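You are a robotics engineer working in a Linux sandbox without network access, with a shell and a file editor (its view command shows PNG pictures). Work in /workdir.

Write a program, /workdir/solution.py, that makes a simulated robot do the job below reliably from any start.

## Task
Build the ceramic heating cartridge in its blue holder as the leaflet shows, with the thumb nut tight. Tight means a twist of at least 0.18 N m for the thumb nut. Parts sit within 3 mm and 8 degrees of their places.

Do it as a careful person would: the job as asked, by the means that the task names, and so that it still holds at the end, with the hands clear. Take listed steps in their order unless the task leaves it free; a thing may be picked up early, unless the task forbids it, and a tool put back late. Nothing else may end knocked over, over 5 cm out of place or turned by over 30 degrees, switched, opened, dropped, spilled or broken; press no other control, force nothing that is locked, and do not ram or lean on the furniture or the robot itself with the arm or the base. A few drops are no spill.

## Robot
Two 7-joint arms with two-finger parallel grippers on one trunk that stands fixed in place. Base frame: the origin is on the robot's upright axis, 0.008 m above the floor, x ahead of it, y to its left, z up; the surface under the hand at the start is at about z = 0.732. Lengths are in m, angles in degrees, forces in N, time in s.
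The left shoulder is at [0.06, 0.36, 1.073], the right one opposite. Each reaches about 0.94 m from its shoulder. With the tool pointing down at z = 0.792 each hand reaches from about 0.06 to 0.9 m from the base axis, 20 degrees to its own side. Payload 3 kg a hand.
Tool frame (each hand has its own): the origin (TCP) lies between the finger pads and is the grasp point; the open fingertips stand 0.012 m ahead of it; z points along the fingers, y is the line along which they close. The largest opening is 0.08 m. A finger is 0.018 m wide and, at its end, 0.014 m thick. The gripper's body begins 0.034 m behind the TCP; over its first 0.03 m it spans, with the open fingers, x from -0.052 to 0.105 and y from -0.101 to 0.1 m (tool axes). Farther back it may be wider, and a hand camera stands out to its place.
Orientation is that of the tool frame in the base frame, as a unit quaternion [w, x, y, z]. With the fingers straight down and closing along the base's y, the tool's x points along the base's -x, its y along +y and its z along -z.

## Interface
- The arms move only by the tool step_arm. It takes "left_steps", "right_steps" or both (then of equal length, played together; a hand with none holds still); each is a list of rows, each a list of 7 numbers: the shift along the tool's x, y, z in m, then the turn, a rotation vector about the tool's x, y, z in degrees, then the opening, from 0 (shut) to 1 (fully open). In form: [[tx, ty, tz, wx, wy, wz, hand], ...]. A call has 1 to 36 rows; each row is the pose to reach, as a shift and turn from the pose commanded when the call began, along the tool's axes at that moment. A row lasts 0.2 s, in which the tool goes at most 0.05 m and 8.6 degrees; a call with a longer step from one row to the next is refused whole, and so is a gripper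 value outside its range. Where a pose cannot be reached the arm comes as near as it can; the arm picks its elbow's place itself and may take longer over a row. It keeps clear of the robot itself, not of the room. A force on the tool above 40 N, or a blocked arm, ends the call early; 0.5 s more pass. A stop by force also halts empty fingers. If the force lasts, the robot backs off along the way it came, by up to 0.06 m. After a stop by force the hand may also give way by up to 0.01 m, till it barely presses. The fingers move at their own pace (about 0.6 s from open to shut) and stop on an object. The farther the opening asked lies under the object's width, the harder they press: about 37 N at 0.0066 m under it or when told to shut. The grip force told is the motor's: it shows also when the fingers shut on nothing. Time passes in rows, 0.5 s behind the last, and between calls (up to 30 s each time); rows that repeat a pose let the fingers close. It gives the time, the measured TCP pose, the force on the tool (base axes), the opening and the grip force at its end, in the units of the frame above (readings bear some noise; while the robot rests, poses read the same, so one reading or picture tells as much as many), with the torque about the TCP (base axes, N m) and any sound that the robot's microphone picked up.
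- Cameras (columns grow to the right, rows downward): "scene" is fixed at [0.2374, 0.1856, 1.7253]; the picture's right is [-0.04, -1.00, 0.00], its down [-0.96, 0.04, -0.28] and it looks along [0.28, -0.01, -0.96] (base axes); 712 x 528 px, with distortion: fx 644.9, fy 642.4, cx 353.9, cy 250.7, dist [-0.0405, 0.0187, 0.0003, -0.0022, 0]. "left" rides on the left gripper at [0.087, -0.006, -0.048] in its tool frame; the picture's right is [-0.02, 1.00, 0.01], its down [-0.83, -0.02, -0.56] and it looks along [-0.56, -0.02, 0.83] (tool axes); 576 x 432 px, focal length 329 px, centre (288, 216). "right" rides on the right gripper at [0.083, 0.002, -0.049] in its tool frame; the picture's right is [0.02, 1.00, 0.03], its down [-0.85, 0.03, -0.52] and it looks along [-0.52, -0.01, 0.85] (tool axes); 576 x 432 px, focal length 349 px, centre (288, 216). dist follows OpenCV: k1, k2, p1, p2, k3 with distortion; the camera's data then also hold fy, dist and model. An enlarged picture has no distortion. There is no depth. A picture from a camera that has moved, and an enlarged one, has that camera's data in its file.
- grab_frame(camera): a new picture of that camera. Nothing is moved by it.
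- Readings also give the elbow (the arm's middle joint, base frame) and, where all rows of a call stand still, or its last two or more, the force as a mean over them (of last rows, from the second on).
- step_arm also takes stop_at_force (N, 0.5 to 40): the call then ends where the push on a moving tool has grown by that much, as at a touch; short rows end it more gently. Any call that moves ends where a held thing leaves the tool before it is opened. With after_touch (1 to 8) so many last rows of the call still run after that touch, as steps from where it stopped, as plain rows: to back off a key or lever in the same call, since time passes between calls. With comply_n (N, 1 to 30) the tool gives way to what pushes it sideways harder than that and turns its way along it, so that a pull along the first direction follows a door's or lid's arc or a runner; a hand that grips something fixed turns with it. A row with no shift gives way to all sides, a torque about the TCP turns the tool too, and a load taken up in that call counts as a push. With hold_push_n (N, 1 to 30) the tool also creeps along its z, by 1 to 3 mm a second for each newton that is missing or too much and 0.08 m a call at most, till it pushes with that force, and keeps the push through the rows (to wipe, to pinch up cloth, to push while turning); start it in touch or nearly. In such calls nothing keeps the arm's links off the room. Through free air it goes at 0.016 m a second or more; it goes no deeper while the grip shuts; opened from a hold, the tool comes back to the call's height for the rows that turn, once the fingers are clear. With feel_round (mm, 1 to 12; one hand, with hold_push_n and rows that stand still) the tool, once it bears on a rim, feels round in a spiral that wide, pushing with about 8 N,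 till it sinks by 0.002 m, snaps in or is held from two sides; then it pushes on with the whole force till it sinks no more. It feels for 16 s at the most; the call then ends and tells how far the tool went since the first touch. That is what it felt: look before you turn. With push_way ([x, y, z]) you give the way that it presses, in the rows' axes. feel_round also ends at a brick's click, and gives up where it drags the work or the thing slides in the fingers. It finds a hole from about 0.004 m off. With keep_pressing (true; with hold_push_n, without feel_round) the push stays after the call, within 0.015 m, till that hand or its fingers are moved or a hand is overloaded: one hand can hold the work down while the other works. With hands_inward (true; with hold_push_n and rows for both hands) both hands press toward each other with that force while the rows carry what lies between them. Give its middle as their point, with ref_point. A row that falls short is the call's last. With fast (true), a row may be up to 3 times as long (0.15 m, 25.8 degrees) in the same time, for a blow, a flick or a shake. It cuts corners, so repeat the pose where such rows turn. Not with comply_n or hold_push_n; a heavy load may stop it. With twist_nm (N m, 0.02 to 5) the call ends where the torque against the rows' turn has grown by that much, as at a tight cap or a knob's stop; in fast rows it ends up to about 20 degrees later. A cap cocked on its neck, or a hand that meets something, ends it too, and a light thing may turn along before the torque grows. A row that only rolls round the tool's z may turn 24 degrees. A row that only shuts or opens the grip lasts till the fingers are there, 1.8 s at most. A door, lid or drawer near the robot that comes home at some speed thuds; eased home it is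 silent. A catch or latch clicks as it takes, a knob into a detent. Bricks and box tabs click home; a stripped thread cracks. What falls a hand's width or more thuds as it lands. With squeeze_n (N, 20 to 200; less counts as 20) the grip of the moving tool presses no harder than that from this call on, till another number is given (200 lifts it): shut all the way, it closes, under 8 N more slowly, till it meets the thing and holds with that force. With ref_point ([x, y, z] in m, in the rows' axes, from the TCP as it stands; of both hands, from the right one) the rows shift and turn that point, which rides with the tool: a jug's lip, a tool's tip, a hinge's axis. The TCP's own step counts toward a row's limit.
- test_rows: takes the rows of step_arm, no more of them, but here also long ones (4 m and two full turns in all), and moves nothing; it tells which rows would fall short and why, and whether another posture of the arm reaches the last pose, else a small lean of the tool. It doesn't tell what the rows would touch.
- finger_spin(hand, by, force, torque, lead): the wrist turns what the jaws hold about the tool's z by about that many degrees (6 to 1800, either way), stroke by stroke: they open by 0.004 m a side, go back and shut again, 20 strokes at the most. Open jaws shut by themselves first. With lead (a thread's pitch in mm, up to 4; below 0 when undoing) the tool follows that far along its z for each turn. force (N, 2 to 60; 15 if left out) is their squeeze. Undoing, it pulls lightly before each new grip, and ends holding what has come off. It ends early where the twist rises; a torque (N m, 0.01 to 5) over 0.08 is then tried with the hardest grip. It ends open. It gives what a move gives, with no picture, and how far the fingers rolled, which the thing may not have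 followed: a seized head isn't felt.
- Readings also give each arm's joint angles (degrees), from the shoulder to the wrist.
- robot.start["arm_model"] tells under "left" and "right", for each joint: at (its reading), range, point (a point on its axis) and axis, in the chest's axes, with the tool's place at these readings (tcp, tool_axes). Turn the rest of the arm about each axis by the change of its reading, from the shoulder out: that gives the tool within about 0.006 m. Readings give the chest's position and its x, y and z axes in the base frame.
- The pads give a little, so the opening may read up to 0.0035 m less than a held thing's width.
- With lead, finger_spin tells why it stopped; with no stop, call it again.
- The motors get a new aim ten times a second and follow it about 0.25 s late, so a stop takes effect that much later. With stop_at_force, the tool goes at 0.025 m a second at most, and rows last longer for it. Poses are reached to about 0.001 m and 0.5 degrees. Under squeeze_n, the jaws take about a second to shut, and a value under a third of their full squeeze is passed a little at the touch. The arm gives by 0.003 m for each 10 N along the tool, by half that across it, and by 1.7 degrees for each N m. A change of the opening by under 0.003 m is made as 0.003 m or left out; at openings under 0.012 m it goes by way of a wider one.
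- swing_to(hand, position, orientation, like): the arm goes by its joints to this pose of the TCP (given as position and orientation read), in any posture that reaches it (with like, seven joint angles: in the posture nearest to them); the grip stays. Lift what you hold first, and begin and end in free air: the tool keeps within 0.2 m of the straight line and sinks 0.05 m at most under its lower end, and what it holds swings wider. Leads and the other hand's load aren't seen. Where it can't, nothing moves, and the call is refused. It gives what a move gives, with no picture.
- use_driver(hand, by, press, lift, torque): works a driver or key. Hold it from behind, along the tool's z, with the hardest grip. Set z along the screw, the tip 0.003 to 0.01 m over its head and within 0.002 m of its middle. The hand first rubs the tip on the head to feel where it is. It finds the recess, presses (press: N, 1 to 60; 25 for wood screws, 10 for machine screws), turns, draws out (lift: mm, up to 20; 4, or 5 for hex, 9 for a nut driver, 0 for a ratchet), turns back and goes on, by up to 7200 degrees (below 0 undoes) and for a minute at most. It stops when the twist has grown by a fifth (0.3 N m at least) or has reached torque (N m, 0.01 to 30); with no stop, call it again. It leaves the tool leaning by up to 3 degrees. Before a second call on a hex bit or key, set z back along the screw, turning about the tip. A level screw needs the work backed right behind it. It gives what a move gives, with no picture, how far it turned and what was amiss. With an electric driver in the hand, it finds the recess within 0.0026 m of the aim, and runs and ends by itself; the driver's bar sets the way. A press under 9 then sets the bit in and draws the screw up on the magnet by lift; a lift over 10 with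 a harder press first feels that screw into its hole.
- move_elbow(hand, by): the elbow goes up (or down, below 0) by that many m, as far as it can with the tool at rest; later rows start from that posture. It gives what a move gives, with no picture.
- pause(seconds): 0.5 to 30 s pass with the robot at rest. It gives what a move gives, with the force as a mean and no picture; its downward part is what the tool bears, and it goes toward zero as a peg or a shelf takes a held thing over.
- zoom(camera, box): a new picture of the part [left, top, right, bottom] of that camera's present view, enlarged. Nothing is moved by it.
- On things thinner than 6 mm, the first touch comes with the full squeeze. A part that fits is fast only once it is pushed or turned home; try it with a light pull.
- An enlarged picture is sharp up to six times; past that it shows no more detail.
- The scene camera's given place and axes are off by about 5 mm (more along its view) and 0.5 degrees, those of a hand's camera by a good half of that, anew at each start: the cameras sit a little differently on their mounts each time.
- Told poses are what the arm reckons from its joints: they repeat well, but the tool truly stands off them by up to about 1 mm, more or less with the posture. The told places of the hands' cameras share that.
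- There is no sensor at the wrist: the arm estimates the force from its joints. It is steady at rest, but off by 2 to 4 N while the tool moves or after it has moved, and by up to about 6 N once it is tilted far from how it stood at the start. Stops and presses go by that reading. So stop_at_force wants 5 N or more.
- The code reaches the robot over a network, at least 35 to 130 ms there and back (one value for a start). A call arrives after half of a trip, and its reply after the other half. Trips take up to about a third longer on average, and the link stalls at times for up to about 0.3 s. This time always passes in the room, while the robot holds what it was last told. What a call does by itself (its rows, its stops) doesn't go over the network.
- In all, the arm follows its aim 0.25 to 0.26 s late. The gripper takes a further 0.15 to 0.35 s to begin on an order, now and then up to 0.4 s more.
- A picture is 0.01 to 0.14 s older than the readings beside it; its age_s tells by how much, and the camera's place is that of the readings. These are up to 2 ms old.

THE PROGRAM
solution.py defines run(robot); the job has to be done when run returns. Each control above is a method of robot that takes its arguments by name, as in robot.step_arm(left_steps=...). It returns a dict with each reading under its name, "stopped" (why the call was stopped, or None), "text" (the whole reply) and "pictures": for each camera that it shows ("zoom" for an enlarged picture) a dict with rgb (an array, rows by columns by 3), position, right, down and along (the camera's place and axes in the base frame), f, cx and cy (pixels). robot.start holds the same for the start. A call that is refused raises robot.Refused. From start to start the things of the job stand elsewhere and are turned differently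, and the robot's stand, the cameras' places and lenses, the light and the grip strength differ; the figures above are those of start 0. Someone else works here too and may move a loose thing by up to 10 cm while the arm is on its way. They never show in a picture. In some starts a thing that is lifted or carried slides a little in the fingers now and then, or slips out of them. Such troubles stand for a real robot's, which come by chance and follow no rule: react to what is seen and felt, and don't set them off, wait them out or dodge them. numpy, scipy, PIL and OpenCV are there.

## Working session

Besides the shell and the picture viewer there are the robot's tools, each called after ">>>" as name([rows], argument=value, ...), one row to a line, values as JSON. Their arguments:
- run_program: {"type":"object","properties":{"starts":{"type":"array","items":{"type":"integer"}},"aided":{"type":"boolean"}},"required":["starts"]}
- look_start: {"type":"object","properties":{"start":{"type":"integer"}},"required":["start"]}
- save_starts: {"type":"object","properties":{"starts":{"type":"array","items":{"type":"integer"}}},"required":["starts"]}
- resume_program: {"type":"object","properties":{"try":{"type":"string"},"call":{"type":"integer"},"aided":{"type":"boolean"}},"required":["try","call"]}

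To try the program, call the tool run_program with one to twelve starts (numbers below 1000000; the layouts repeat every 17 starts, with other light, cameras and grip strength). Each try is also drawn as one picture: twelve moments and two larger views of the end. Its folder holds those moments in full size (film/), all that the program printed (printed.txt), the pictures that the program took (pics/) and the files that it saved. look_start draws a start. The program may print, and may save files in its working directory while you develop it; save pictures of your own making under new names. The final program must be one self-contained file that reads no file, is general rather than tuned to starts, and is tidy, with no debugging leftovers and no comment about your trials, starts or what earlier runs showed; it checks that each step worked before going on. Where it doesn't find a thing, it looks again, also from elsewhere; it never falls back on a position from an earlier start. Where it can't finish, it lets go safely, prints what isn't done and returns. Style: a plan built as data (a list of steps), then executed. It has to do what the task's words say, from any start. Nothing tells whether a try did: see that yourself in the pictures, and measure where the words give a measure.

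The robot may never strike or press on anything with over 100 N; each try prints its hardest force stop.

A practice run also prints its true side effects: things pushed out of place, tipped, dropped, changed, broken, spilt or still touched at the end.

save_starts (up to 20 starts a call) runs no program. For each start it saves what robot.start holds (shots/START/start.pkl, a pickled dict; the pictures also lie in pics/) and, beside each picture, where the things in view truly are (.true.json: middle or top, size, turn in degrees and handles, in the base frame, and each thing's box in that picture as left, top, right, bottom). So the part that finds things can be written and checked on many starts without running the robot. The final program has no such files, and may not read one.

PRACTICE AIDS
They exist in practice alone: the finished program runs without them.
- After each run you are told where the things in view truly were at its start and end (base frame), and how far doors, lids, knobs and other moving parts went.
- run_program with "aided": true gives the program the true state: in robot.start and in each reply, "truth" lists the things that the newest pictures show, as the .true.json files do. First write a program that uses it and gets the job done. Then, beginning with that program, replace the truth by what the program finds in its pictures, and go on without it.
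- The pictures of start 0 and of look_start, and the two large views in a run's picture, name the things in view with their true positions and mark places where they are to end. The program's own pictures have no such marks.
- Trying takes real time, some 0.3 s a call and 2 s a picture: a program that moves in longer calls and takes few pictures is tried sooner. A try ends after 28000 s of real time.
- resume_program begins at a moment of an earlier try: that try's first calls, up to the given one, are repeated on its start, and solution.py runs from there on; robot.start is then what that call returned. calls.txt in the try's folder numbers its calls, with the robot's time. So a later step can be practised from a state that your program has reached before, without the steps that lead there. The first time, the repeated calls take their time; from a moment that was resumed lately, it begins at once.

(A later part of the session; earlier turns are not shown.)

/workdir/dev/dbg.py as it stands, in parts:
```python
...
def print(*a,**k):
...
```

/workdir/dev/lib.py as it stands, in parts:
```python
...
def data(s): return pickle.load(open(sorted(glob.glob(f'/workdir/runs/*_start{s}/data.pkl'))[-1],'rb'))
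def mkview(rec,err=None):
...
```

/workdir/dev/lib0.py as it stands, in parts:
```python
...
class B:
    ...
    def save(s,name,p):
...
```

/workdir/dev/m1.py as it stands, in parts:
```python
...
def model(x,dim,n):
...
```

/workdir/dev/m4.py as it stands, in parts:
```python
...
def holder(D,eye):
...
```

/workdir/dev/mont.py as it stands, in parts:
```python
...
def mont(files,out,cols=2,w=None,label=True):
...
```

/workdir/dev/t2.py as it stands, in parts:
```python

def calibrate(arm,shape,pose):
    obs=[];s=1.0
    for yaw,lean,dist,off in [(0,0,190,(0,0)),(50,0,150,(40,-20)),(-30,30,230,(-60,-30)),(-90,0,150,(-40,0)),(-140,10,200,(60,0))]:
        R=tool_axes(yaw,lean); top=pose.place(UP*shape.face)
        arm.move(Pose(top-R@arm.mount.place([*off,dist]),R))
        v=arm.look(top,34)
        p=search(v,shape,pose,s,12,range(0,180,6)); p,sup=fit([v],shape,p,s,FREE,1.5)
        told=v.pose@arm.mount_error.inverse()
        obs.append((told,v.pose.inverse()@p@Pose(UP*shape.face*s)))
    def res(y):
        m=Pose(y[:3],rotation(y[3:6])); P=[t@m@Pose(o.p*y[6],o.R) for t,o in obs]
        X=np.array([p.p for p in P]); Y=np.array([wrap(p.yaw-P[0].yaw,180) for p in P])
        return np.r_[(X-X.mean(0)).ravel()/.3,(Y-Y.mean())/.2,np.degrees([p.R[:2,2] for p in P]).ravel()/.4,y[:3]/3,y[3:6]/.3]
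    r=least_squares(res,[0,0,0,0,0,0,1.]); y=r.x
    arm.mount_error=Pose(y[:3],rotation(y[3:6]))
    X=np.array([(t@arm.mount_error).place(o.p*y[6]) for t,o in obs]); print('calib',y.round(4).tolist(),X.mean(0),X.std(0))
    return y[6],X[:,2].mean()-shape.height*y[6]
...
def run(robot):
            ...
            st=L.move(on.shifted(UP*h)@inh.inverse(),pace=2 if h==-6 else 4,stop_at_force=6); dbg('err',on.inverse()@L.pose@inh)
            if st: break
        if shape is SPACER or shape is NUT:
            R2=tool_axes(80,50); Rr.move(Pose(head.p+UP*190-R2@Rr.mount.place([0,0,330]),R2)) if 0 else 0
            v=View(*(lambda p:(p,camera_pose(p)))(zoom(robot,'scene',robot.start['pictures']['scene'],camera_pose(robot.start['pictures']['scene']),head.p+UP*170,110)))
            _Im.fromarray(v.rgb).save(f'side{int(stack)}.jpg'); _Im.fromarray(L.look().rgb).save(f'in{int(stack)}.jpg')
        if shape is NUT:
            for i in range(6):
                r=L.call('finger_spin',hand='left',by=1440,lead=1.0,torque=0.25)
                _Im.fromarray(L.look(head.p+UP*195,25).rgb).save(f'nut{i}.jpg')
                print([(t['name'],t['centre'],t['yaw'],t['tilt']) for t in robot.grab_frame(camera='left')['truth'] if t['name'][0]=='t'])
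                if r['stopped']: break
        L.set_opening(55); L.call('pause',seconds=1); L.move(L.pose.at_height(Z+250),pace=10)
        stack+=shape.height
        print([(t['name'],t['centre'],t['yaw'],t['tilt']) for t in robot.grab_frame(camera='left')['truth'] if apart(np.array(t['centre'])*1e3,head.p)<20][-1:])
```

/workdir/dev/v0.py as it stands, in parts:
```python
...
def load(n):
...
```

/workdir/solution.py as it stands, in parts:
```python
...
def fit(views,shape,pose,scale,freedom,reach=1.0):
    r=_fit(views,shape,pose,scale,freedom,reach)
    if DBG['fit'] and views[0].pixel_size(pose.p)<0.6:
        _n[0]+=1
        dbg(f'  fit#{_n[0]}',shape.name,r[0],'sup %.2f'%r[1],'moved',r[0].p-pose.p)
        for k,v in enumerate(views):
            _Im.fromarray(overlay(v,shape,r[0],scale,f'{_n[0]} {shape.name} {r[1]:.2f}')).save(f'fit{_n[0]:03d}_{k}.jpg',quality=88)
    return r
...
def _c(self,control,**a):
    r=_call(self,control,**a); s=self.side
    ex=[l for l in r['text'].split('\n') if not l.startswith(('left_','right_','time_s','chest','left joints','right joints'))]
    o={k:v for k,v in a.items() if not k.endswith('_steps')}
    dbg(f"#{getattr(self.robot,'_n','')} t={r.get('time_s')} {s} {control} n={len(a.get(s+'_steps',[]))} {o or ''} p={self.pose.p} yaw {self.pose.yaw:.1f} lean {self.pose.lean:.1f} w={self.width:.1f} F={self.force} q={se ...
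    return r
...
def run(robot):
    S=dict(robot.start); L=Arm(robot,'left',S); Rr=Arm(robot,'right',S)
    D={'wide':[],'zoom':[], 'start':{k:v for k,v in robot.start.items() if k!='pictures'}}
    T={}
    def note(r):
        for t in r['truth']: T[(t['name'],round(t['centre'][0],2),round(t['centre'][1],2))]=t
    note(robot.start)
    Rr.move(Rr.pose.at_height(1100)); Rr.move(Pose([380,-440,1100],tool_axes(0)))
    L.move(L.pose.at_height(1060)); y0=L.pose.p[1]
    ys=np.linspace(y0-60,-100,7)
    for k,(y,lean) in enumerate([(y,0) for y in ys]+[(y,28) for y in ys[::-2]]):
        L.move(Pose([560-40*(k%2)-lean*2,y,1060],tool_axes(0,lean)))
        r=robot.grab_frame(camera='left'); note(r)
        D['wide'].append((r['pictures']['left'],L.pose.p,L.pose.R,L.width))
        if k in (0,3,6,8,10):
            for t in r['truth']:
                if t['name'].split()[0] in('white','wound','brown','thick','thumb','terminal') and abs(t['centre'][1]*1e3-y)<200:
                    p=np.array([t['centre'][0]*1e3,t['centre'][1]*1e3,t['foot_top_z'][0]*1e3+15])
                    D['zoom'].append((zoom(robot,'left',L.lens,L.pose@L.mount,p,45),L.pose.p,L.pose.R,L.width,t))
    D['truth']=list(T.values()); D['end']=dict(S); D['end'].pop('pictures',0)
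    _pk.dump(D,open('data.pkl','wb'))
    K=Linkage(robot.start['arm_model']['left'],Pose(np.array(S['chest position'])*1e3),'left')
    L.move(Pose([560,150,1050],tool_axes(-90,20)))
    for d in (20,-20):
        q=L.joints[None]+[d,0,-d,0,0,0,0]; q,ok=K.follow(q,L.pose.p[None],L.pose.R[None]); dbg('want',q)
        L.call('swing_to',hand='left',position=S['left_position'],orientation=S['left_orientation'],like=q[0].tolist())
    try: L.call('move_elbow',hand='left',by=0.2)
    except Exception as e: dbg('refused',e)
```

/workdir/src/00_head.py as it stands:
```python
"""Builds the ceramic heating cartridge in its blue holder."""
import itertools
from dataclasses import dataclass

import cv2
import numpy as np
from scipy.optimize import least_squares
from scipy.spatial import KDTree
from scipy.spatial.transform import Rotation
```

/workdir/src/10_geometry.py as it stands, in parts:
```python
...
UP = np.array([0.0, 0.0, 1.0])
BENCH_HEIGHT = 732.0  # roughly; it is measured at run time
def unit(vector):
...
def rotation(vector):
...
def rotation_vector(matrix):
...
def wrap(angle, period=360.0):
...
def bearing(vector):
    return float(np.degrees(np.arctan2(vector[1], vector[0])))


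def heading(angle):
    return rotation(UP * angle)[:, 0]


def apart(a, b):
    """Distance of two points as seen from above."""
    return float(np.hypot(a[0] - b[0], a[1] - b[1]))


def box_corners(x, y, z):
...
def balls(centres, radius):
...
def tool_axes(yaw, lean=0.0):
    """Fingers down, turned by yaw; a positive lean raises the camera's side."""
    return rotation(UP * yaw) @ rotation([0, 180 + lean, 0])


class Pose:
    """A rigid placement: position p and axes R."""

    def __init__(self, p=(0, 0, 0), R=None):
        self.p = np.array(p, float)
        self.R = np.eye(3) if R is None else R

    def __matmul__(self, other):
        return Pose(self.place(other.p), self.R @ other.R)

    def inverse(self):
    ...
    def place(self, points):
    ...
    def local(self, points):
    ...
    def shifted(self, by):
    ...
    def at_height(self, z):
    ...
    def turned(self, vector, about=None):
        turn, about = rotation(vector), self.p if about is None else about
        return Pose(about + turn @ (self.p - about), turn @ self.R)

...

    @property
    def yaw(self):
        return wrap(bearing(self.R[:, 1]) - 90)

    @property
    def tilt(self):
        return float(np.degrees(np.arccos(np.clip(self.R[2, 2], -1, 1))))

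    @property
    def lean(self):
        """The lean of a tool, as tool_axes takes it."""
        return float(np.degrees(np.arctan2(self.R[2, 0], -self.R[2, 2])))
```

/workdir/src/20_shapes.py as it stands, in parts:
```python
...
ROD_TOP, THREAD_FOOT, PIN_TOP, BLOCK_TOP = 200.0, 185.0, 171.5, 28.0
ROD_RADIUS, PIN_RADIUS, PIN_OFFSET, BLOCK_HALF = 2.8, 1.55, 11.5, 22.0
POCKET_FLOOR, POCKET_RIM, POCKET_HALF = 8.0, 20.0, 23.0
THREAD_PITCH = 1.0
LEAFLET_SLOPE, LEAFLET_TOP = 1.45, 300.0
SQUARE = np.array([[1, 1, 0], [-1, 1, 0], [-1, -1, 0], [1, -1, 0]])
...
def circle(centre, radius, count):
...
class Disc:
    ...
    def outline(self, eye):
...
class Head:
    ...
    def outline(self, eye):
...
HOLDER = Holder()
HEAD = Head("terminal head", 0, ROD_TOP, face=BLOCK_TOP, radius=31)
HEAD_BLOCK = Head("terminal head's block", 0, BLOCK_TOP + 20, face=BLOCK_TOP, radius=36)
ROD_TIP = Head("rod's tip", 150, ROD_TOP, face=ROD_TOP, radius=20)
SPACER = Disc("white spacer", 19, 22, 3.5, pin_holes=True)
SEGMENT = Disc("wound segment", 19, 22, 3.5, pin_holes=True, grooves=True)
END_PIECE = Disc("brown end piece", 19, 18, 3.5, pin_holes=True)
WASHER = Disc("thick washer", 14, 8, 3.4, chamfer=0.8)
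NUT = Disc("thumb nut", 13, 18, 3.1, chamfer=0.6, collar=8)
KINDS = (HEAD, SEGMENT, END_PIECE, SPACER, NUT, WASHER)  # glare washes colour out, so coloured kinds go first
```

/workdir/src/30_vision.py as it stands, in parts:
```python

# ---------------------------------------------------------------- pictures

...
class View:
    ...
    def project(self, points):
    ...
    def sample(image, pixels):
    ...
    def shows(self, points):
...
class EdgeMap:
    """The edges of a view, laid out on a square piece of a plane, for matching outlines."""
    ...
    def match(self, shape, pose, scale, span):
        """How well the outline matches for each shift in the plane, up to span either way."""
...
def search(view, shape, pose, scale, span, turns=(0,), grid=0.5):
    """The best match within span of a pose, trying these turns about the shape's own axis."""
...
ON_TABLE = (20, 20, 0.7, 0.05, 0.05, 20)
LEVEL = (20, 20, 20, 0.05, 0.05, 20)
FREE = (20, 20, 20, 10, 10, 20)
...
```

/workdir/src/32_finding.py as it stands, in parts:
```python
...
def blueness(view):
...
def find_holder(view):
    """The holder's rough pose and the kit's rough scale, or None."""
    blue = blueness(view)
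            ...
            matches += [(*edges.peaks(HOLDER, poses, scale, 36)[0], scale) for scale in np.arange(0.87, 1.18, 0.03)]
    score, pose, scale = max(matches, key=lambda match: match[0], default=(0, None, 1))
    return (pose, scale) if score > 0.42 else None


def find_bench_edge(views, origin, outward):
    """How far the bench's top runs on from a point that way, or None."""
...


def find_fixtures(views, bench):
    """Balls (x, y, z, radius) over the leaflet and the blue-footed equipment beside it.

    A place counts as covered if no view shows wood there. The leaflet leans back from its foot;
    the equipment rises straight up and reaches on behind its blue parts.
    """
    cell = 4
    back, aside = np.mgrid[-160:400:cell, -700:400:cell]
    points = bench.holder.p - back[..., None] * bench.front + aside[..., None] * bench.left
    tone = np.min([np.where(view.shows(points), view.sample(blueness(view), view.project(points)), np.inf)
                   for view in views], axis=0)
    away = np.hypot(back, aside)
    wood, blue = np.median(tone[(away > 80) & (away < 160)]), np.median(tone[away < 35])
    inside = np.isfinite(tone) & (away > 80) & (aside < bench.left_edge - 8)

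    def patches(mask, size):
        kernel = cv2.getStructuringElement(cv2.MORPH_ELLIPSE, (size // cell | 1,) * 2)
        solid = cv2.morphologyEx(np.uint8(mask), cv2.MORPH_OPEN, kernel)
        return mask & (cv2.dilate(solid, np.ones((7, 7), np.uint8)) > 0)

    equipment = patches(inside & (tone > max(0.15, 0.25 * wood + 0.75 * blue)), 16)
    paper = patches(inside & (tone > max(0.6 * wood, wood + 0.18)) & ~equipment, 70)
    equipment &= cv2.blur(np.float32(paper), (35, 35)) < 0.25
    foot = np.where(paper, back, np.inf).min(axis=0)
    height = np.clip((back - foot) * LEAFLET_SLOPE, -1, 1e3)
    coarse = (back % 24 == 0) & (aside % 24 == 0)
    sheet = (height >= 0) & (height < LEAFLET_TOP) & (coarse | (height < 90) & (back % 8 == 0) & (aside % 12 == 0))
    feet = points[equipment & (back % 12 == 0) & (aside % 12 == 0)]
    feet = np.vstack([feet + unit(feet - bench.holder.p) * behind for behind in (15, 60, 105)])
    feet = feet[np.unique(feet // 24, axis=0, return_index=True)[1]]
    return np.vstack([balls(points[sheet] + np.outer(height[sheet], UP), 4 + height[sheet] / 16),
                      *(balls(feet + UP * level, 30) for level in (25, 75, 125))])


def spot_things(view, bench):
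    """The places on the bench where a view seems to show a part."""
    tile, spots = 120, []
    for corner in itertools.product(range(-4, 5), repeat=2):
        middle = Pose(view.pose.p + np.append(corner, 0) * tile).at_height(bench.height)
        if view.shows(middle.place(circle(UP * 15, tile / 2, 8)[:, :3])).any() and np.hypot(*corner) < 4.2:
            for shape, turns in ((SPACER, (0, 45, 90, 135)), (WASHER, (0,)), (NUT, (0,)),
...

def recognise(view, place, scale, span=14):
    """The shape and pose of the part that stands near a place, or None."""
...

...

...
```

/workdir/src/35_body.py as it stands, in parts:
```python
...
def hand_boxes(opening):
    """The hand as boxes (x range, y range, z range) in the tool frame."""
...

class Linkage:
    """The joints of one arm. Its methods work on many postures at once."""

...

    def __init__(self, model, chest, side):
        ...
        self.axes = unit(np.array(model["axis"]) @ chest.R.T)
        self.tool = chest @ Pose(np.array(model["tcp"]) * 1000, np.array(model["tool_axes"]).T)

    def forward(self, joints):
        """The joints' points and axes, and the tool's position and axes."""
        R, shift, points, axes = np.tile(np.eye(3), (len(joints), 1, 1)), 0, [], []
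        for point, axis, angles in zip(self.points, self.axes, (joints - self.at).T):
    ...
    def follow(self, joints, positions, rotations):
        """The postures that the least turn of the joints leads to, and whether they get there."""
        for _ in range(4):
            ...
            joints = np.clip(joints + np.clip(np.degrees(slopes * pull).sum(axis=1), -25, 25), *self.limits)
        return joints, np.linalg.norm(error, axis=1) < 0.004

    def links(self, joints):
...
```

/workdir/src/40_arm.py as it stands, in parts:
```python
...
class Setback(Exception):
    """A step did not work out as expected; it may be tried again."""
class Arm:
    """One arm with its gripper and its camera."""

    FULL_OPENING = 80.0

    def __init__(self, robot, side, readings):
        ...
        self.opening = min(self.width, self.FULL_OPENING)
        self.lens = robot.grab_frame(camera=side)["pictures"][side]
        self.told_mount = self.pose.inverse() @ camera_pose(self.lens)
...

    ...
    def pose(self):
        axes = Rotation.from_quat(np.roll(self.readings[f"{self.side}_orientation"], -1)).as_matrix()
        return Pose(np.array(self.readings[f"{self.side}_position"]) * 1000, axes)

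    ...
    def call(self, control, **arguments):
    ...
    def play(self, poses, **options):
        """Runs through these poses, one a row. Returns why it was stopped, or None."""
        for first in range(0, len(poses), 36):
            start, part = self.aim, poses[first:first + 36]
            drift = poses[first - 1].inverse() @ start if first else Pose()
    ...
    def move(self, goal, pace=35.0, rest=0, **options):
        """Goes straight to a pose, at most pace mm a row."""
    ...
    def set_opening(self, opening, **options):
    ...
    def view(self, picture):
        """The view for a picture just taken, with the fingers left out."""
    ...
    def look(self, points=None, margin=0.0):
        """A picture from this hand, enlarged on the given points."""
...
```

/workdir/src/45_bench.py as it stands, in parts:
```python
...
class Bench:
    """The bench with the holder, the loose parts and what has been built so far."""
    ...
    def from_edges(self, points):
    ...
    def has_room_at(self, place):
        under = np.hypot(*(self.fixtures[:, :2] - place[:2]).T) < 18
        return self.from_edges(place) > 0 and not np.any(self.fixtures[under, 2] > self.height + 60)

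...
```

View /tmp/m.png

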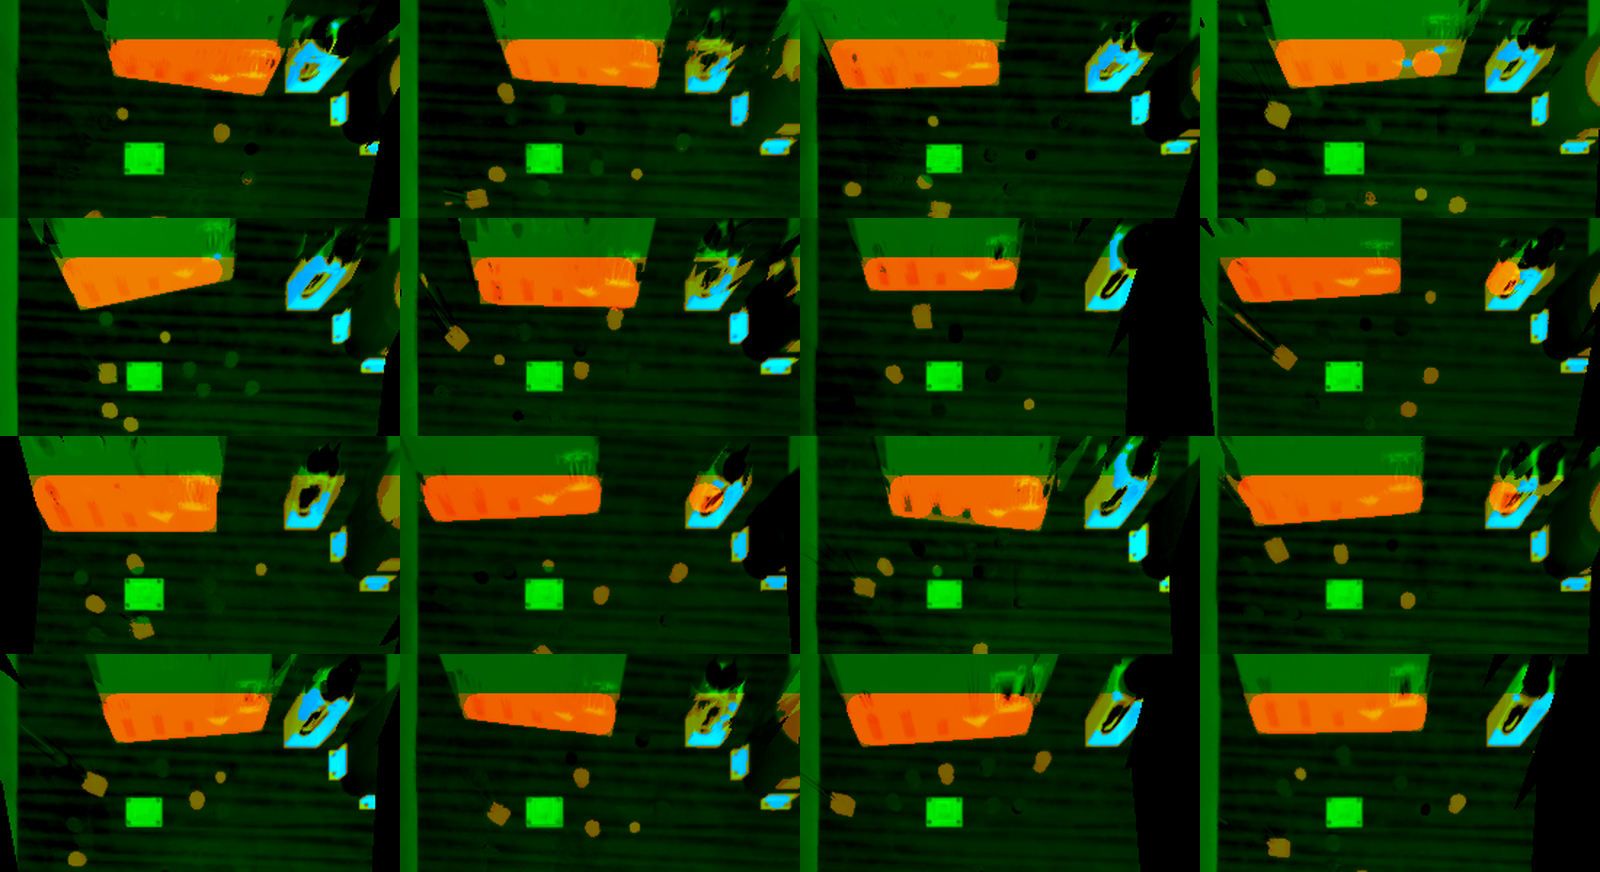

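```bash
cd /workdir && python3 - <<'E'
s=open('src/32_finding.py').read()
a=s.index('def find_fixtures'); b=s.index('def recognise')
new='''def find_fixtures(views, bench):
    """Balls (x, y, z, radius) over the leaflet and the blue-footed equipment beside it.

    The views are laid out on the bench's top, where both show at their true foot. The leaflet
    leans back from there; the equipment rises straight up and reaches on behind its blue parts.
    """
    cell = 4
    back, aside = np.mgrid[-160:440:cell, -700:400:cell]
    points = bench.holder.p - back[..., None] * bench.front + aside[..., None] * bench.left
    tones = np.ma.array([view.sample(blueness(view), view.project(points)) for view in views],
                        mask=[~view.shows(points) for view in views])
    tone, away = np.ma.median(tones, axis=0).filled(-9), np.hypot(back, aside)
    wood, blue = np.median(tone[(away > 80) & (away < 160)]), np.percentile(tone[away < 40], 70)
    inside = (away > 80) & (bench.from_edges(points) > 8)

    def patches(mask, deep, wide):
        kernel = np.ones((deep // cell | 1, wide // cell | 1), np.uint8)
        return cv2.morphologyEx(np.uint8(mask), cv2.MORPH_OPEN, kernel, borderValue=0)

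    pale = patches(binary_fill_holes(inside & (back < 340) & (tone > max(0.6 * wood, wood + 0.18))), 44, 100)
    paper, outlines = np.zeros_like(pale), cv2.findContours(pale, cv2.RETR_EXTERNAL, cv2.CHAIN_APPROX_SIMPLE)[0]
    if outlines:
        cv2.fillConvexPoly(paper, cv2.convexHull(max(outlines, key=cv2.contourArea)), 1)
    height = (back - np.where(paper, back, 1e4).min(axis=0)) * LEAFLET_SLOPE
    coarse, fine = (back % 24 == 0) & (aside % 24 == 0), (back % 8 == 0) & (aside % 12 == 0)
    sheet = (height >= 0) & (height < LEAFLET_TOP) & (coarse | fine & (height < 90))
    feet = points[patches(inside & (height < 0) & (tone > 0.35 * wood + 0.65 * blue), 12, 12) > 0]
    feet = np.vstack([feet + unit(feet - bench.holder.p) * behind for behind in (15, 60, 105)])
    feet = feet[np.unique(feet // 24, axis=0, return_index=True)[1]]
    return np.vstack([balls(points[sheet] + np.outer(height[sheet], UP), 5 + height[sheet] / 16),
                      *(balls(feet + UP * level, 30) for level in (25, 75, 125))])


def spot_things(view, bench):
    """The places on the bench where a view shows sharp edges that run all ways, clearest first."""
    level = UP * 14
    edges = EdgeMap(view, Pose(view.pose.p).at_height(bench.height).shifted(level), 480, 1.5)
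    energy, mean = (cv2.GaussianBlur(field, (0, 0), 9 / edges.grid)
                    for field in (np.linalg.norm(edges.edges, axis=2), edges.edges))
    busy = energy - np.linalg.norm(mean, axis=2)
    cells = np.argwhere((busy == cv2.dilate(busy, np.ones((21, 21)))) & (busy > 0.17))
    cells = cells[np.argsort(-busy[tuple(cells.T)])]
    places = edges.plane.place(np.insert(cells[:, ::-1] - edges.half, 2, 0, axis=1) * edges.grid) - level
    return [place for place in places if bench.has_room_at(place)]


'''
s=s[:a]+new+s[b:]
s=s.replace("def recognise(view, place, scale, span=14):","def recognise(view, place, scale, span=24):")
s=s.replace('''    """The holder's rough pose and the kit's rough scale, or None."""''','''    """The best match for the holder: its score, its rough pose and the kit's rough scale."""''')
s=s.replace('''    score, pose, scale = max(matches, key=lambda match: match[0], default=(0, None, 1))
    return (pose, scale) if score > 0.42 else None''','''    return max(matches, key=lambda match: match[0], default=(0.0, None, 1.0))''')
open('src/32_finding.py','w').write(s)
s=open('src/00_head.py').read().replace("from scipy.spatial import KDTree\n","").replace("from scipy.optimize","from scipy.ndimage import binary_fill_holes\nfrom scipy.optimize")
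open('src/00_head.py','w').write(s)
s=open('src/45_bench.py').read()
s=s.replace('''        return self.from_edges(place) > 0 and not np.any(self.fixtures[under, 2] > self.height + 60)''','''        on_holder = np.all(abs(self.holder.local(place)[:2]) < np.array([56, 46]) * self.scale)
        return self.from_edges(place) > 0 and not on_holder and not np.any(self.fixtures[under, 2] > self.height + 40)''')
open('src/45_bench.py','w').write(s)
E
cat > /tmp/a.py <<'E'
exec(open('/workdir/dev/lib.py').read())
cv2.setNumThreads(1)
from multiprocessing import Pool
OUT=pickle.load(open('/tmp/out.pkl','rb'))
def job(s):
    D=data(s); V=[mkview(r) for r in D['wide']]
    B=Bench(); B.holder=Pose(*OUT[s][:2]); B.scale=OUT[s][2]; B.height=Z=B.holder.p[2]
    t0=time.time(); hs=[find_holder(v) for v in V[::2]]; t1=time.time()
    hs=[None if h[1] is None else (int(apart(h[1].p,B.holder.p)),round(h[0],2)) for h in hs]
    B.left_edge,B.front_edge=348,298
    B.fixtures=F=find_fixtures(V,B); t2=time.time()
    T=[t for t in D['truth'] if t['name'].split()[0] in('white','wound','brown','thick','thumb','terminal')]; miss=[];fp=0;n=0
    for v in V[::2]:
        P=spot_things(v,B)
        for t in T:
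            c=np.array(t['centre'])*1e3; c[2]=Z+15
            if v.shows(circle(c,28,12)[:,:3]).all():
                n+=1
                if not any(apart(p,c)<26 for p in P): miss.append((t['name'][:5],int(apart(c,v.pose.p))))
        fp+=sum(all(apart(p,np.array(t['centre'])*1e3)>30 for t in T) for p in P)
    print(s,hs,len(F),n,'miss',miss,'fp',fp,np.diff([t0,t1,t2,time.time()]),flush=True)
    x,y=np.meshgrid(np.arange(1150,400,-3.),np.arange(800,-700,-3.),indexing='ij'); P=np.dstack([x,y,0*x+Z])
    acc=np.zeros(x.shape+(3,),np.uint8)
    for v in V[7:]+V[:1]+V[6:7]+V[3:4]: m=v.shows(P); acc[m]=v.sample(v.rgb,v.project(P))[m]
    px=lambda p:(int((800-p[1])/3),int((1150-p[0])/3))
    for f in F: cv2.circle(acc,px(f),1,(int(f[2]-Z),255-int(f[2]-Z),255*int(f[3]>26)),-1)
    for t in D['truth']:
        if 'leaflet' in t['name'] or t['name'] in('copper short element','small boiler'):
            c=Pose(np.array(t['centre'])*1e3,rotation(UP*t['yaw'])).place(np.array([[1,1,0],[1,-1,0],[-1,-1,0],[-1,1,0]])*np.array(t['size'])*500)
            cv2.polylines(acc,[np.array([px(p) for p in c])],True,(255,255,0))
    return Image.fromarray(acc)
with Pool(2) as P: ims=P.map(job,range(10,27))
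mont(ims[:16],'/tmp/m.png',4,450)
print(data(10)['start']['arm_model']['left']['range'],data(10)['start']['arm_model']['right']['range'])
E
python3 /tmp/a.py
```

```text
10 [(11, 0.39), (1, 0.48), (8, 0.56), (375, 0.36), (8, 0.75), (9, 0.71)] 754 29 miss [] fp 74 [17.82  0.08  0.42]
13 [(6, 0.75), (4, 0.75), (10, 0.72), (505, 0.39), (10, 0.73), (7, 0.74)] 771 24 miss [('termi', 214)] fp 95 [18.06  0.07  0.42]
14 [(6, 0.74), (3, 0.72), (6, 0.71), (410, 0.36), (6, 0.72), (5, 0.72)] 765 37 miss [('termi', 159)] fp 69 [14.99  0.05  0.4 ]
11 [(3, 0.72), (4, 0.68), (8, 0.42), (500, 0.35), (8, 0.72), (4, 0.72)] 683 30 miss [] fp 97 [22.18  0.05  0.39]
15 [(6, 0.7), (3, 0.72), (366, 0.36), (532, 0.32), (9, 0.51), (7, 0.7)] 759 25 miss [] fp 73 [20.35  0.06  0.41]
12 [(3, 0.38), (315, 0.35), (311, 0.37), (491, 0.38), (3, 0.75), (4, 0.68)] 748 21 miss [] fp 85 [21.39  0.05  0.4 ]
16 [(0, 0.64), (0, 0.68), (0, 0.64), (1, 0.66), (0, 0.64), (2, 0.54)] 594 33 miss [('white', 214)] fp 73 [10.52  0.05  0.39]
19 [(2, 0.73), (0, 0.74), (0, 0.69), (0, 0.69), (3, 0.64), (1, 0.45)] 722 34 miss [('brown', 225), ('termi', 150)] fp 77 [15.41  0.06  0.41]
17 [(0, 0.39), (328, 0.43), (1, 0.39), (491, 0.35), (1, 0.78), (1, 0.71)] 700 36 miss [] fp 61 [14.31  0.06  0.44]
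20 [(10, 0.69), (6, 0.7), (10, 0.68), (14, 0.69), (9, 0.56), (11, 0.44)] 744 37 miss [('termi', 261)] fp 76 [12.33  0.06  0.42]
18 [(1, 0.74), (5, 0.68), (12, 0.33), (495, 0.35), (7, 0.53), (3, 0.74)] 788 26 miss [('white', 212)] fp 71 [18.46  0.06  0.42]
21 [(2, 0.69), (0, 0.73), (1, 0.68), (0, 0.54), (2, 0.57), (2, 0.5)] 790 35 miss [('termi', 283), ('termi', 406)] fp 97 [18.55  0.06  0.42]
22 [(6, 0.75), (7, 0.75), (12, 0.72), (19, 0.39), (15, 0.56), (11, 0.73)] 771 34 miss [('brown', 377)] fp 85 [19.52  0.06  0.39]
25 [(2, 0.71), (2, 0.74), (4, 0.68), (5, 0.68), (5, 0.67), (2, 0.58)] 683 38 miss [('wound', 167)] fp 76 [14.73  0.06  0.42]
23 [(5, 0.67), (2, 0.78), (7, 0.76), (518, 0.32), (11, 0.75), (10, 0.69)] 704 28 miss [] fp 76 [16.38  0.06  0.4 ]
26 [(3, 0.65), (4, 0.67), (11, 0.68), (10, 0.31), (10, 0.56), (7, 0.67)] 791 31 miss [] fp 90 [22.49  0.05  0.4 ]
24 [(9, 0.72), (6, 0.77), (6, 0.73), (8, 0.7), (8, 0.73), (11, 0.47)] 684 33 miss [('termi', 275)] fp 62 [19.89  0.06  0.4 ]
[[-164.0, 164.0], [-99.0, 99.0], [-164.0, 164.0], [6.0, 174.0], [-164.0, 164.0], [-33.0, 179.0], [-209.0, 119.0]] [[-164.0, 164.0], [-99.0, 99.0], [-164.0, 164.0], [6.0, 174.0], [-164.0, 164.0], [-33.0, 179.0], [-209.0, 119.0]]
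```

View /tmp/m.png

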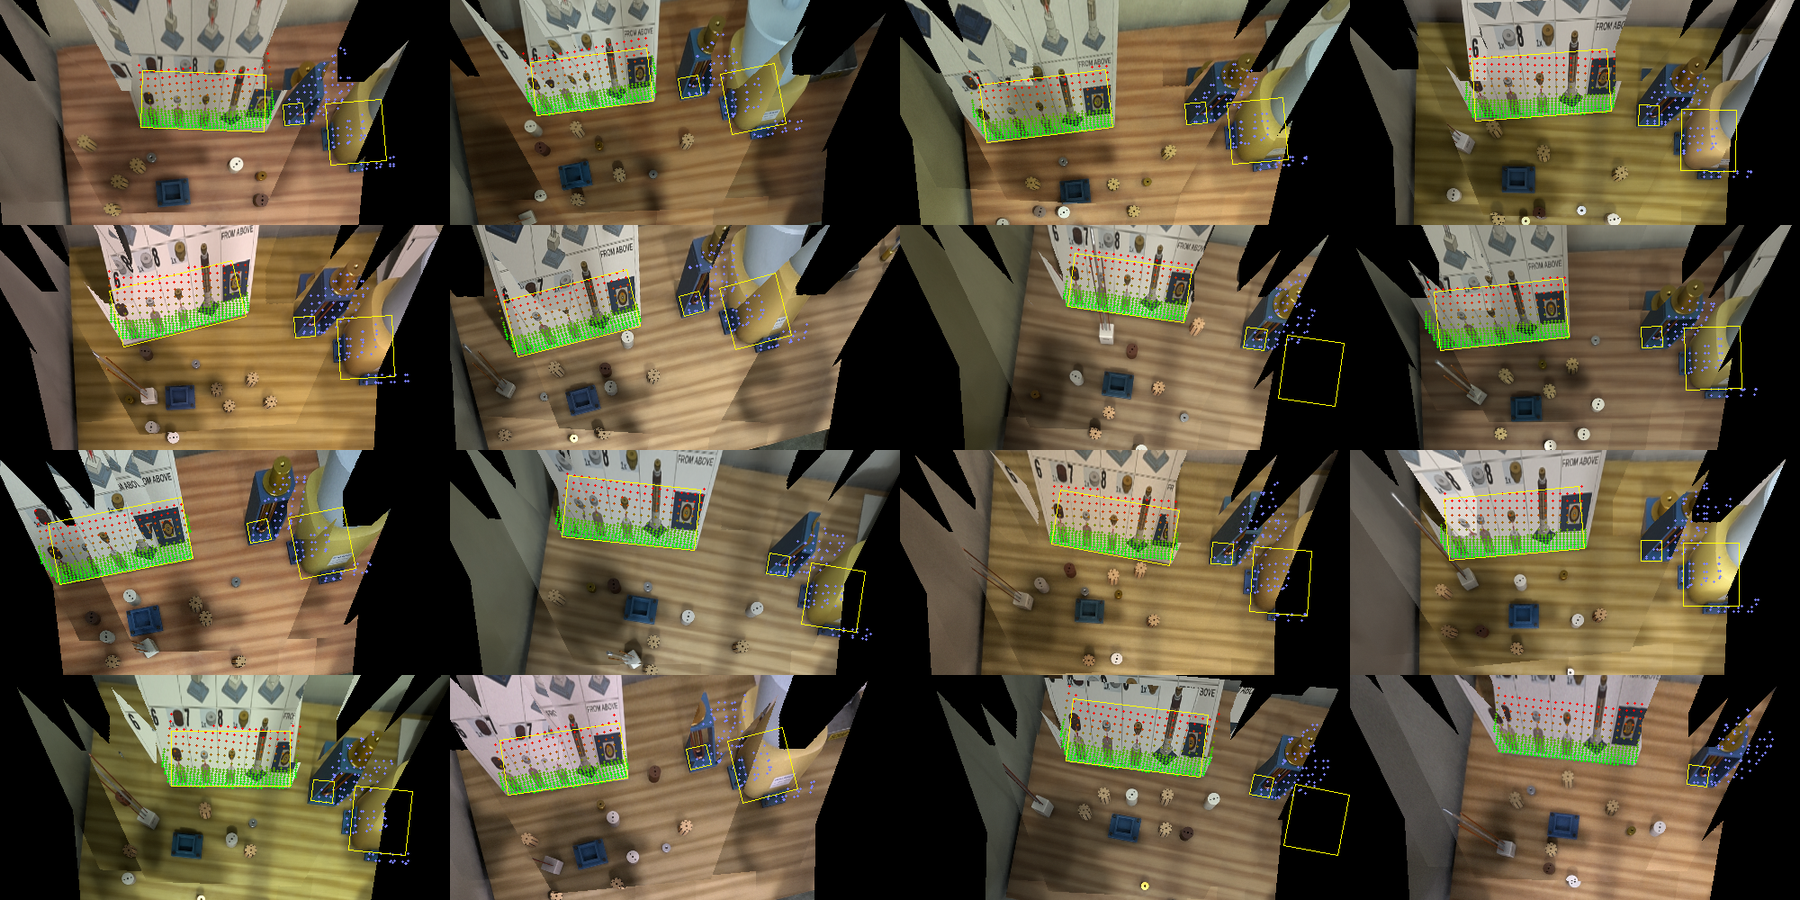

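```bash
cd /workdir && python3 - <<'E'
s=open('src/10_geometry.py').read()
s=s.replace('''    return float(np.degrees(np.arctan2(vector[1], vector[0])))''','''    return np.degrees(np.arctan2(vector[..., 1], vector[..., 0]))''')
s=s.replace('''    return rotation(UP * angle)[:, 0]''','''    return rotation(np.multiply.outer(angle, UP))[..., 0]''')
s=s.replace('''    return float(np.hypot(a[0] - b[0], a[1] - b[1]))''','''    return np.linalg.norm(a[..., :2] - b[..., :2], axis=-1)''')
s=s.replace('''    return rotation(UP * yaw) @ rotation([0, 180 + lean, 0])''','''    return rotation(np.multiply.outer(yaw, UP)) @ rotation(np.multiply.outer(180 + lean, [0, 1, 0]))''')
s+='''
    @property
    def stance(self):
        """A tool's pose as x, y, z, yaw and lean."""
        return np.array([*self.p, self.yaw, self.lean])

    @staticmethod
    def of(stance):
        return Pose(stance[:3], tool_axes(*stance[3:]))


RISE = np.array([0.0, 0.0, 1.0, 0.0, 0.0])
'''
open('src/10_geometry.py','w').write(s)

s=open('src/32_finding.py').read()
s=s.replace("if bench.has_room_at(place)]","if bench.lies_open(place, view.pose.p)]")
open('src/32_finding.py','w').write(s)

s=open('src/35_body.py').read()
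s=s.replace('''class Linkage:''','''def box_gaps(boxes, points):
    """How far each point is from the nearest of the boxes."""
    points = points[..., None, :]
    outside = np.maximum(np.maximum(boxes[..., 0] - points, points - boxes[..., 1]), 0)
    return np.sqrt(np.square(outside).sum(axis=-1).min(axis=-1))


class Linkage:''')
s=s.replace('''np.array(model["tool_axes"]).T)
''','''np.array(model["tool_axes"]).T)
        self.shoulder = self.points[1]
        self.span = np.linalg.norm(np.diff(self.points[[1, 3, 4]], axis=0), axis=1).sum()
        self.roll_sense = -np.sign(self.axes[6] @ self.tool.R[:, 2])
''')
s=s.replace('''and whether they get there."""''','''and whether they get there with ease."""''')
s=s.replace('''        return joints, np.linalg.norm(error, axis=1) < 0.004
''','''        spare = np.minimum(joints - self.limits[0], self.limits[1] - joints).min(axis=1)
        stretch = np.linalg.norm(points[4] - self.shoulder, axis=1)
        return joints, (np.linalg.norm(error, axis=1) < 0.004) & (spare > 7) & (stretch < self.span - 10)
''')
open('src/35_body.py','w').write(s)

s=open('src/40_arm.py').read()
s=s.replace('''        for first in range(0, len(poses), 36):
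            start, part = self.aim, poses[first:first + 36]''','''        for first in range(0, len(poses), self.ROWS_A_CALL):
            start, part = self.aim, poses[first:first + self.ROWS_A_CALL]''')
s=s.replace("    FULL_OPENING = 80.0\n","    FULL_OPENING, ROWS_A_CALL = 80.0, 23\n")
open('src/40_arm.py','w').write(s)
E
cat > src/45_bench.py <<'E'


# ---------------------------------------------------------------- what is known of the bench

class Thing:
    """A loose part: where it was last seen, and what each look took it for."""

    def __init__(self, shape, pose):
        self.pose, self.votes = pose, [shape]

    @property
    def shape(self):
        return max(KINDS, key=self.votes.count)


class Bench:
    """The bench with the holder, the loose parts and what has been built so far."""

    UNSEEN_EDGE = 560.0

    def __init__(self):
        self.height, self.scale = BENCH_HEIGHT, 1.0
        self.holder = self.head = None
        self.left_edge = self.front_edge = self.UNSEEN_EDGE
        self.fixtures = np.empty((0, 4))
        self.loose, self.stack = [], []

    @property
    def left(self):
        return heading(90 + wrap(self.holder.yaw - 90, 180))

    @property
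    def front(self):
        return np.cross(UP, self.left)

    @property
    def travel_height(self):
        """The height at which a hand with a part in it passes over the rod."""
        return self.height + (POCKET_FLOOR + ROD_TOP + SPACER.height) * self.scale + 28

    @property
    def stack_top(self):
        """The height of the stack over the head's underside."""
        return (BLOCK_TOP + sum(shape.height for shape in self.stack)) * self.scale

    @property
    def bare_rod(self):
        return ROD_TOP * self.scale - self.stack_top

    def set_level(self, height, scale):
        self.height, self.scale = height, scale
        self.holder = self.holder.at_height(height)
        self.head = self.head and self.head.at_height(height + POCKET_FLOOR * scale)
        for thing in self.loose:
            thing.pose = thing.pose.at_height(height)

    def from_edges(self, points):
        offset = points - self.holder.p
        return np.minimum(self.left_edge - offset @ self.left, self.front_edge - offset @ self.front)

    def from_wall(self, points):
        """The wall stands a finger's breadth beyond the bench's left edge."""
        return self.left_edge + 5 - (points - self.holder.p) @ self.left

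    def lies_open(self, place, eye):
        """Whether a place is on the bench's free top, with no fixture between it and an eye."""
        passing = np.linalg.norm(np.cross(self.fixtures[:, :3] - eye, unit(place - eye)), axis=1)
        on_holder = np.all(abs(self.holder.local(place)[:2]) < np.array([56, 46]) * self.scale)
        return (self.from_edges(place) > 0 and apart(place, self.holder.p) < self.UNSEEN_EDGE
                and not on_holder and np.all(passing > self.fixtures[:, 3] + 6))

    def bulk(self, shape, pose):
        own = shape.bulk() * self.scale
        return balls(pose.place(own[:, :3]), own[:, 3])

    def obstacles(self, but=None):
        """Balls (x, y, z, radius) over everything on the bench but what stands at one place."""
        placed = [(thing.shape, thing.pose) for thing in self.loose] + [(HEAD, self.head)]
        placed = [(shape, pose) for shape, pose in placed if pose and (but is None or apart(pose.p, but) > 10)]
        return np.vstack([self.fixtures, self.bulk(HOLDER, self.holder), *itertools.starmap(self.bulk, placed)])

    def all_of(self, shape):
        return [thing for thing in self.loose if thing.shape is shape]

    def note(self, shape, pose):
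        """Enters a sighting; whatever was thought to stand in its way has evidently gone."""
        thing = next((thing for thing in self.loose if apart(thing.pose.p, pose.p) < 12), None)
        if thing:
            thing.pose = pose
            thing.votes.append(shape)
        else:
            thing = Thing(shape, pose)
        self.loose = [other for other in self.loose if apart(other.pose.p, pose.p) > 25] + [thing]
        return thing
E
cat > src/50_pilot.py <<'E'


# ---------------------------------------------------------------- moving over the bench

class Worker(Arm):
    """An arm that knows the bench and thinks its moves through before it makes them."""

    MARGIN = 3.0

    def __init__(self, robot, side, readings, bench):
        super().__init__(robot, side, readings)
        chest = Pose(np.array(readings["chest position"]) * 1000, np.array(readings["chest axes"]).T)
        self.linkage = Linkage(readings["arm_model"][side], chest, side)
        self.bench, self.partner = bench, None
        self.load = self.grip = None  # the thing in the fingers, and its pose in the tool frame
        self.calibrated = False

    @property
    def home(self):
        """Where the arm waits, out of its partner's way."""
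        ahead = [330, -20] if self.side == "left" else [320, -80]
        return np.array([*(self.linkage.shoulder[:2] + ahead), BENCH_HEIGHT + 350, 0, 0])

    @property
    def held(self):
        return self.pose @ self.grip

    def bulk(self):
        links = balls(self.linkage.links(self.joints[None])[0], Linkage.LINK_RADII + 25)
        return np.vstack([links, balls([self.pose.place(UP * -70)], 150)])

    def route(self, joints, start, goal, height):
        """The corners of the ways up, across and down, turning as the wrist's range allows."""
        shoulder = self.linkage.shoulder[:2]
        swing = wrap(bearing(goal[:, :2] - shoulder) - bearing(start[:, :2] - shoulder))
        middle = start[:, 3] + swing + self.linkage.roll_sense * (self.linkage.limits[:, 6].mean() - joints[:, 6])
        goal = np.c_[goal[:, :3], middle + wrap(goal[:, 3] - middle), goal[:, 4]]
        straight = (apart(start, goal) < 12) & (abs(goal - start)[:, 3:].max(axis=1) < 12)
        corners = [start]
        for stance in (start, goal):
            raised = np.c_[stance[:, :2], np.maximum(stance[:, 2], height), stance[:, 3:]]
            draw_in = np.clip((apart(stance, shoulder) - 700) / 400, 0, 0.2) * (raised - stance)[:, 2]
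            raised[:, :2] += unit(shoulder - stance[:, :2]) * draw_in[:, None]
            corners.append(np.where(straight[:, None], start, raised))
        return corners + [goal]

    def room_for_hand(self, stances, opening, obstacles):
        """How far the hand keeps from the obstacles and the wall in each stance."""
        positions, axes, boxes = stances[:, :3], tool_axes(*stances[:, 3:].T), hand_boxes(opening)
        offsets = obstacles[:, :3] - positions[:, None]
        rows, columns = np.nonzero(np.linalg.norm(offsets + 50 * axes[:, None, :, 2], axis=2) < 170 + obstacles[:, 3])
        local = np.einsum("ni,nij->nj", offsets[rows, columns], axes[rows])
        corners = np.vstack([box_corners(*box) for box in boxes])
        room = self.bench.from_wall(positions[:, None] + corners @ axes.swapaxes(1, 2)).min(axis=1)
        np.minimum.at(room, rows, box_gaps(boxes, local) - obstacles[columns, 3])
        return room

    def room_for_links(self, joints, obstacles):
        centres = self.linkage.links(joints)
        tall = obstacles[obstacles[:, 2] > self.bench.height + 70]
        gaps = (cdist(centres.reshape(-1, 3), tall[:, :3]) - tall[:, 3]).min(axis=1).reshape(len(joints), -1)
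        gaps = np.min([gaps, self.bench.from_wall(centres), centres[..., 2] - self.bench.height - 20], axis=0)
        return (gaps - Linkage.LINK_RADII - 8).min(axis=1)

    def rehearse(self, stops, height=None):
        """The least room on each of many tours, negative where the arm can't make it.

        A stop is (a stance for each tour, the opening on the way there, a place that may be touched).
        """
        count = len(stops[0][0])
        joints, stance = np.tile(self.joints, (count, 1)), np.tile(self.pose.stance, (count, 1))
        room = np.full(count, 30.0)
        for goal, opening, touching in stops:
            obstacles = np.vstack([self.bench.obstacles(but=touching), self.partner.bulk()])
            for corner in self.route(joints, stance, goal, height or self.bench.travel_height)[1:]:
                steps = int(np.ceil(np.max(abs(corner - stance) / [45, 45, 60, 20, 20]) - 1e-3))
                for stance in np.linspace(stance, corner, steps + 1)[1:]:
                    joints, reached = self.linkage.follow(joints, stance[:, :3], tool_axes(*stance[:, 3:].T))
                    room = np.min([room, np.where(reached, np.inf, -99), self.room_for_links(joints, obstacles),
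                                   self.room_for_hand(stance, opening, obstacles)], axis=0)
                if room.max() < 0:
                    return room
        return room

    def travel(self, goal, touching=None, height=None):
        """Goes up, across and down to a stance, by way of the home stance if need be."""
        for tour in ([goal], [self.home, goal]):
            if self.rehearse([(stop[None], self.width, touching) for stop in tour], height)[0] >= 0:
                for stop in tour:
                    self.glide(stop, height)
                return
        raise Setback(f"the {self.side} arm has no free way to {goal[:3].round()}")

    def glide(self, goal, height=None):
        """Follows the route to a stance without asking whether it is free."""
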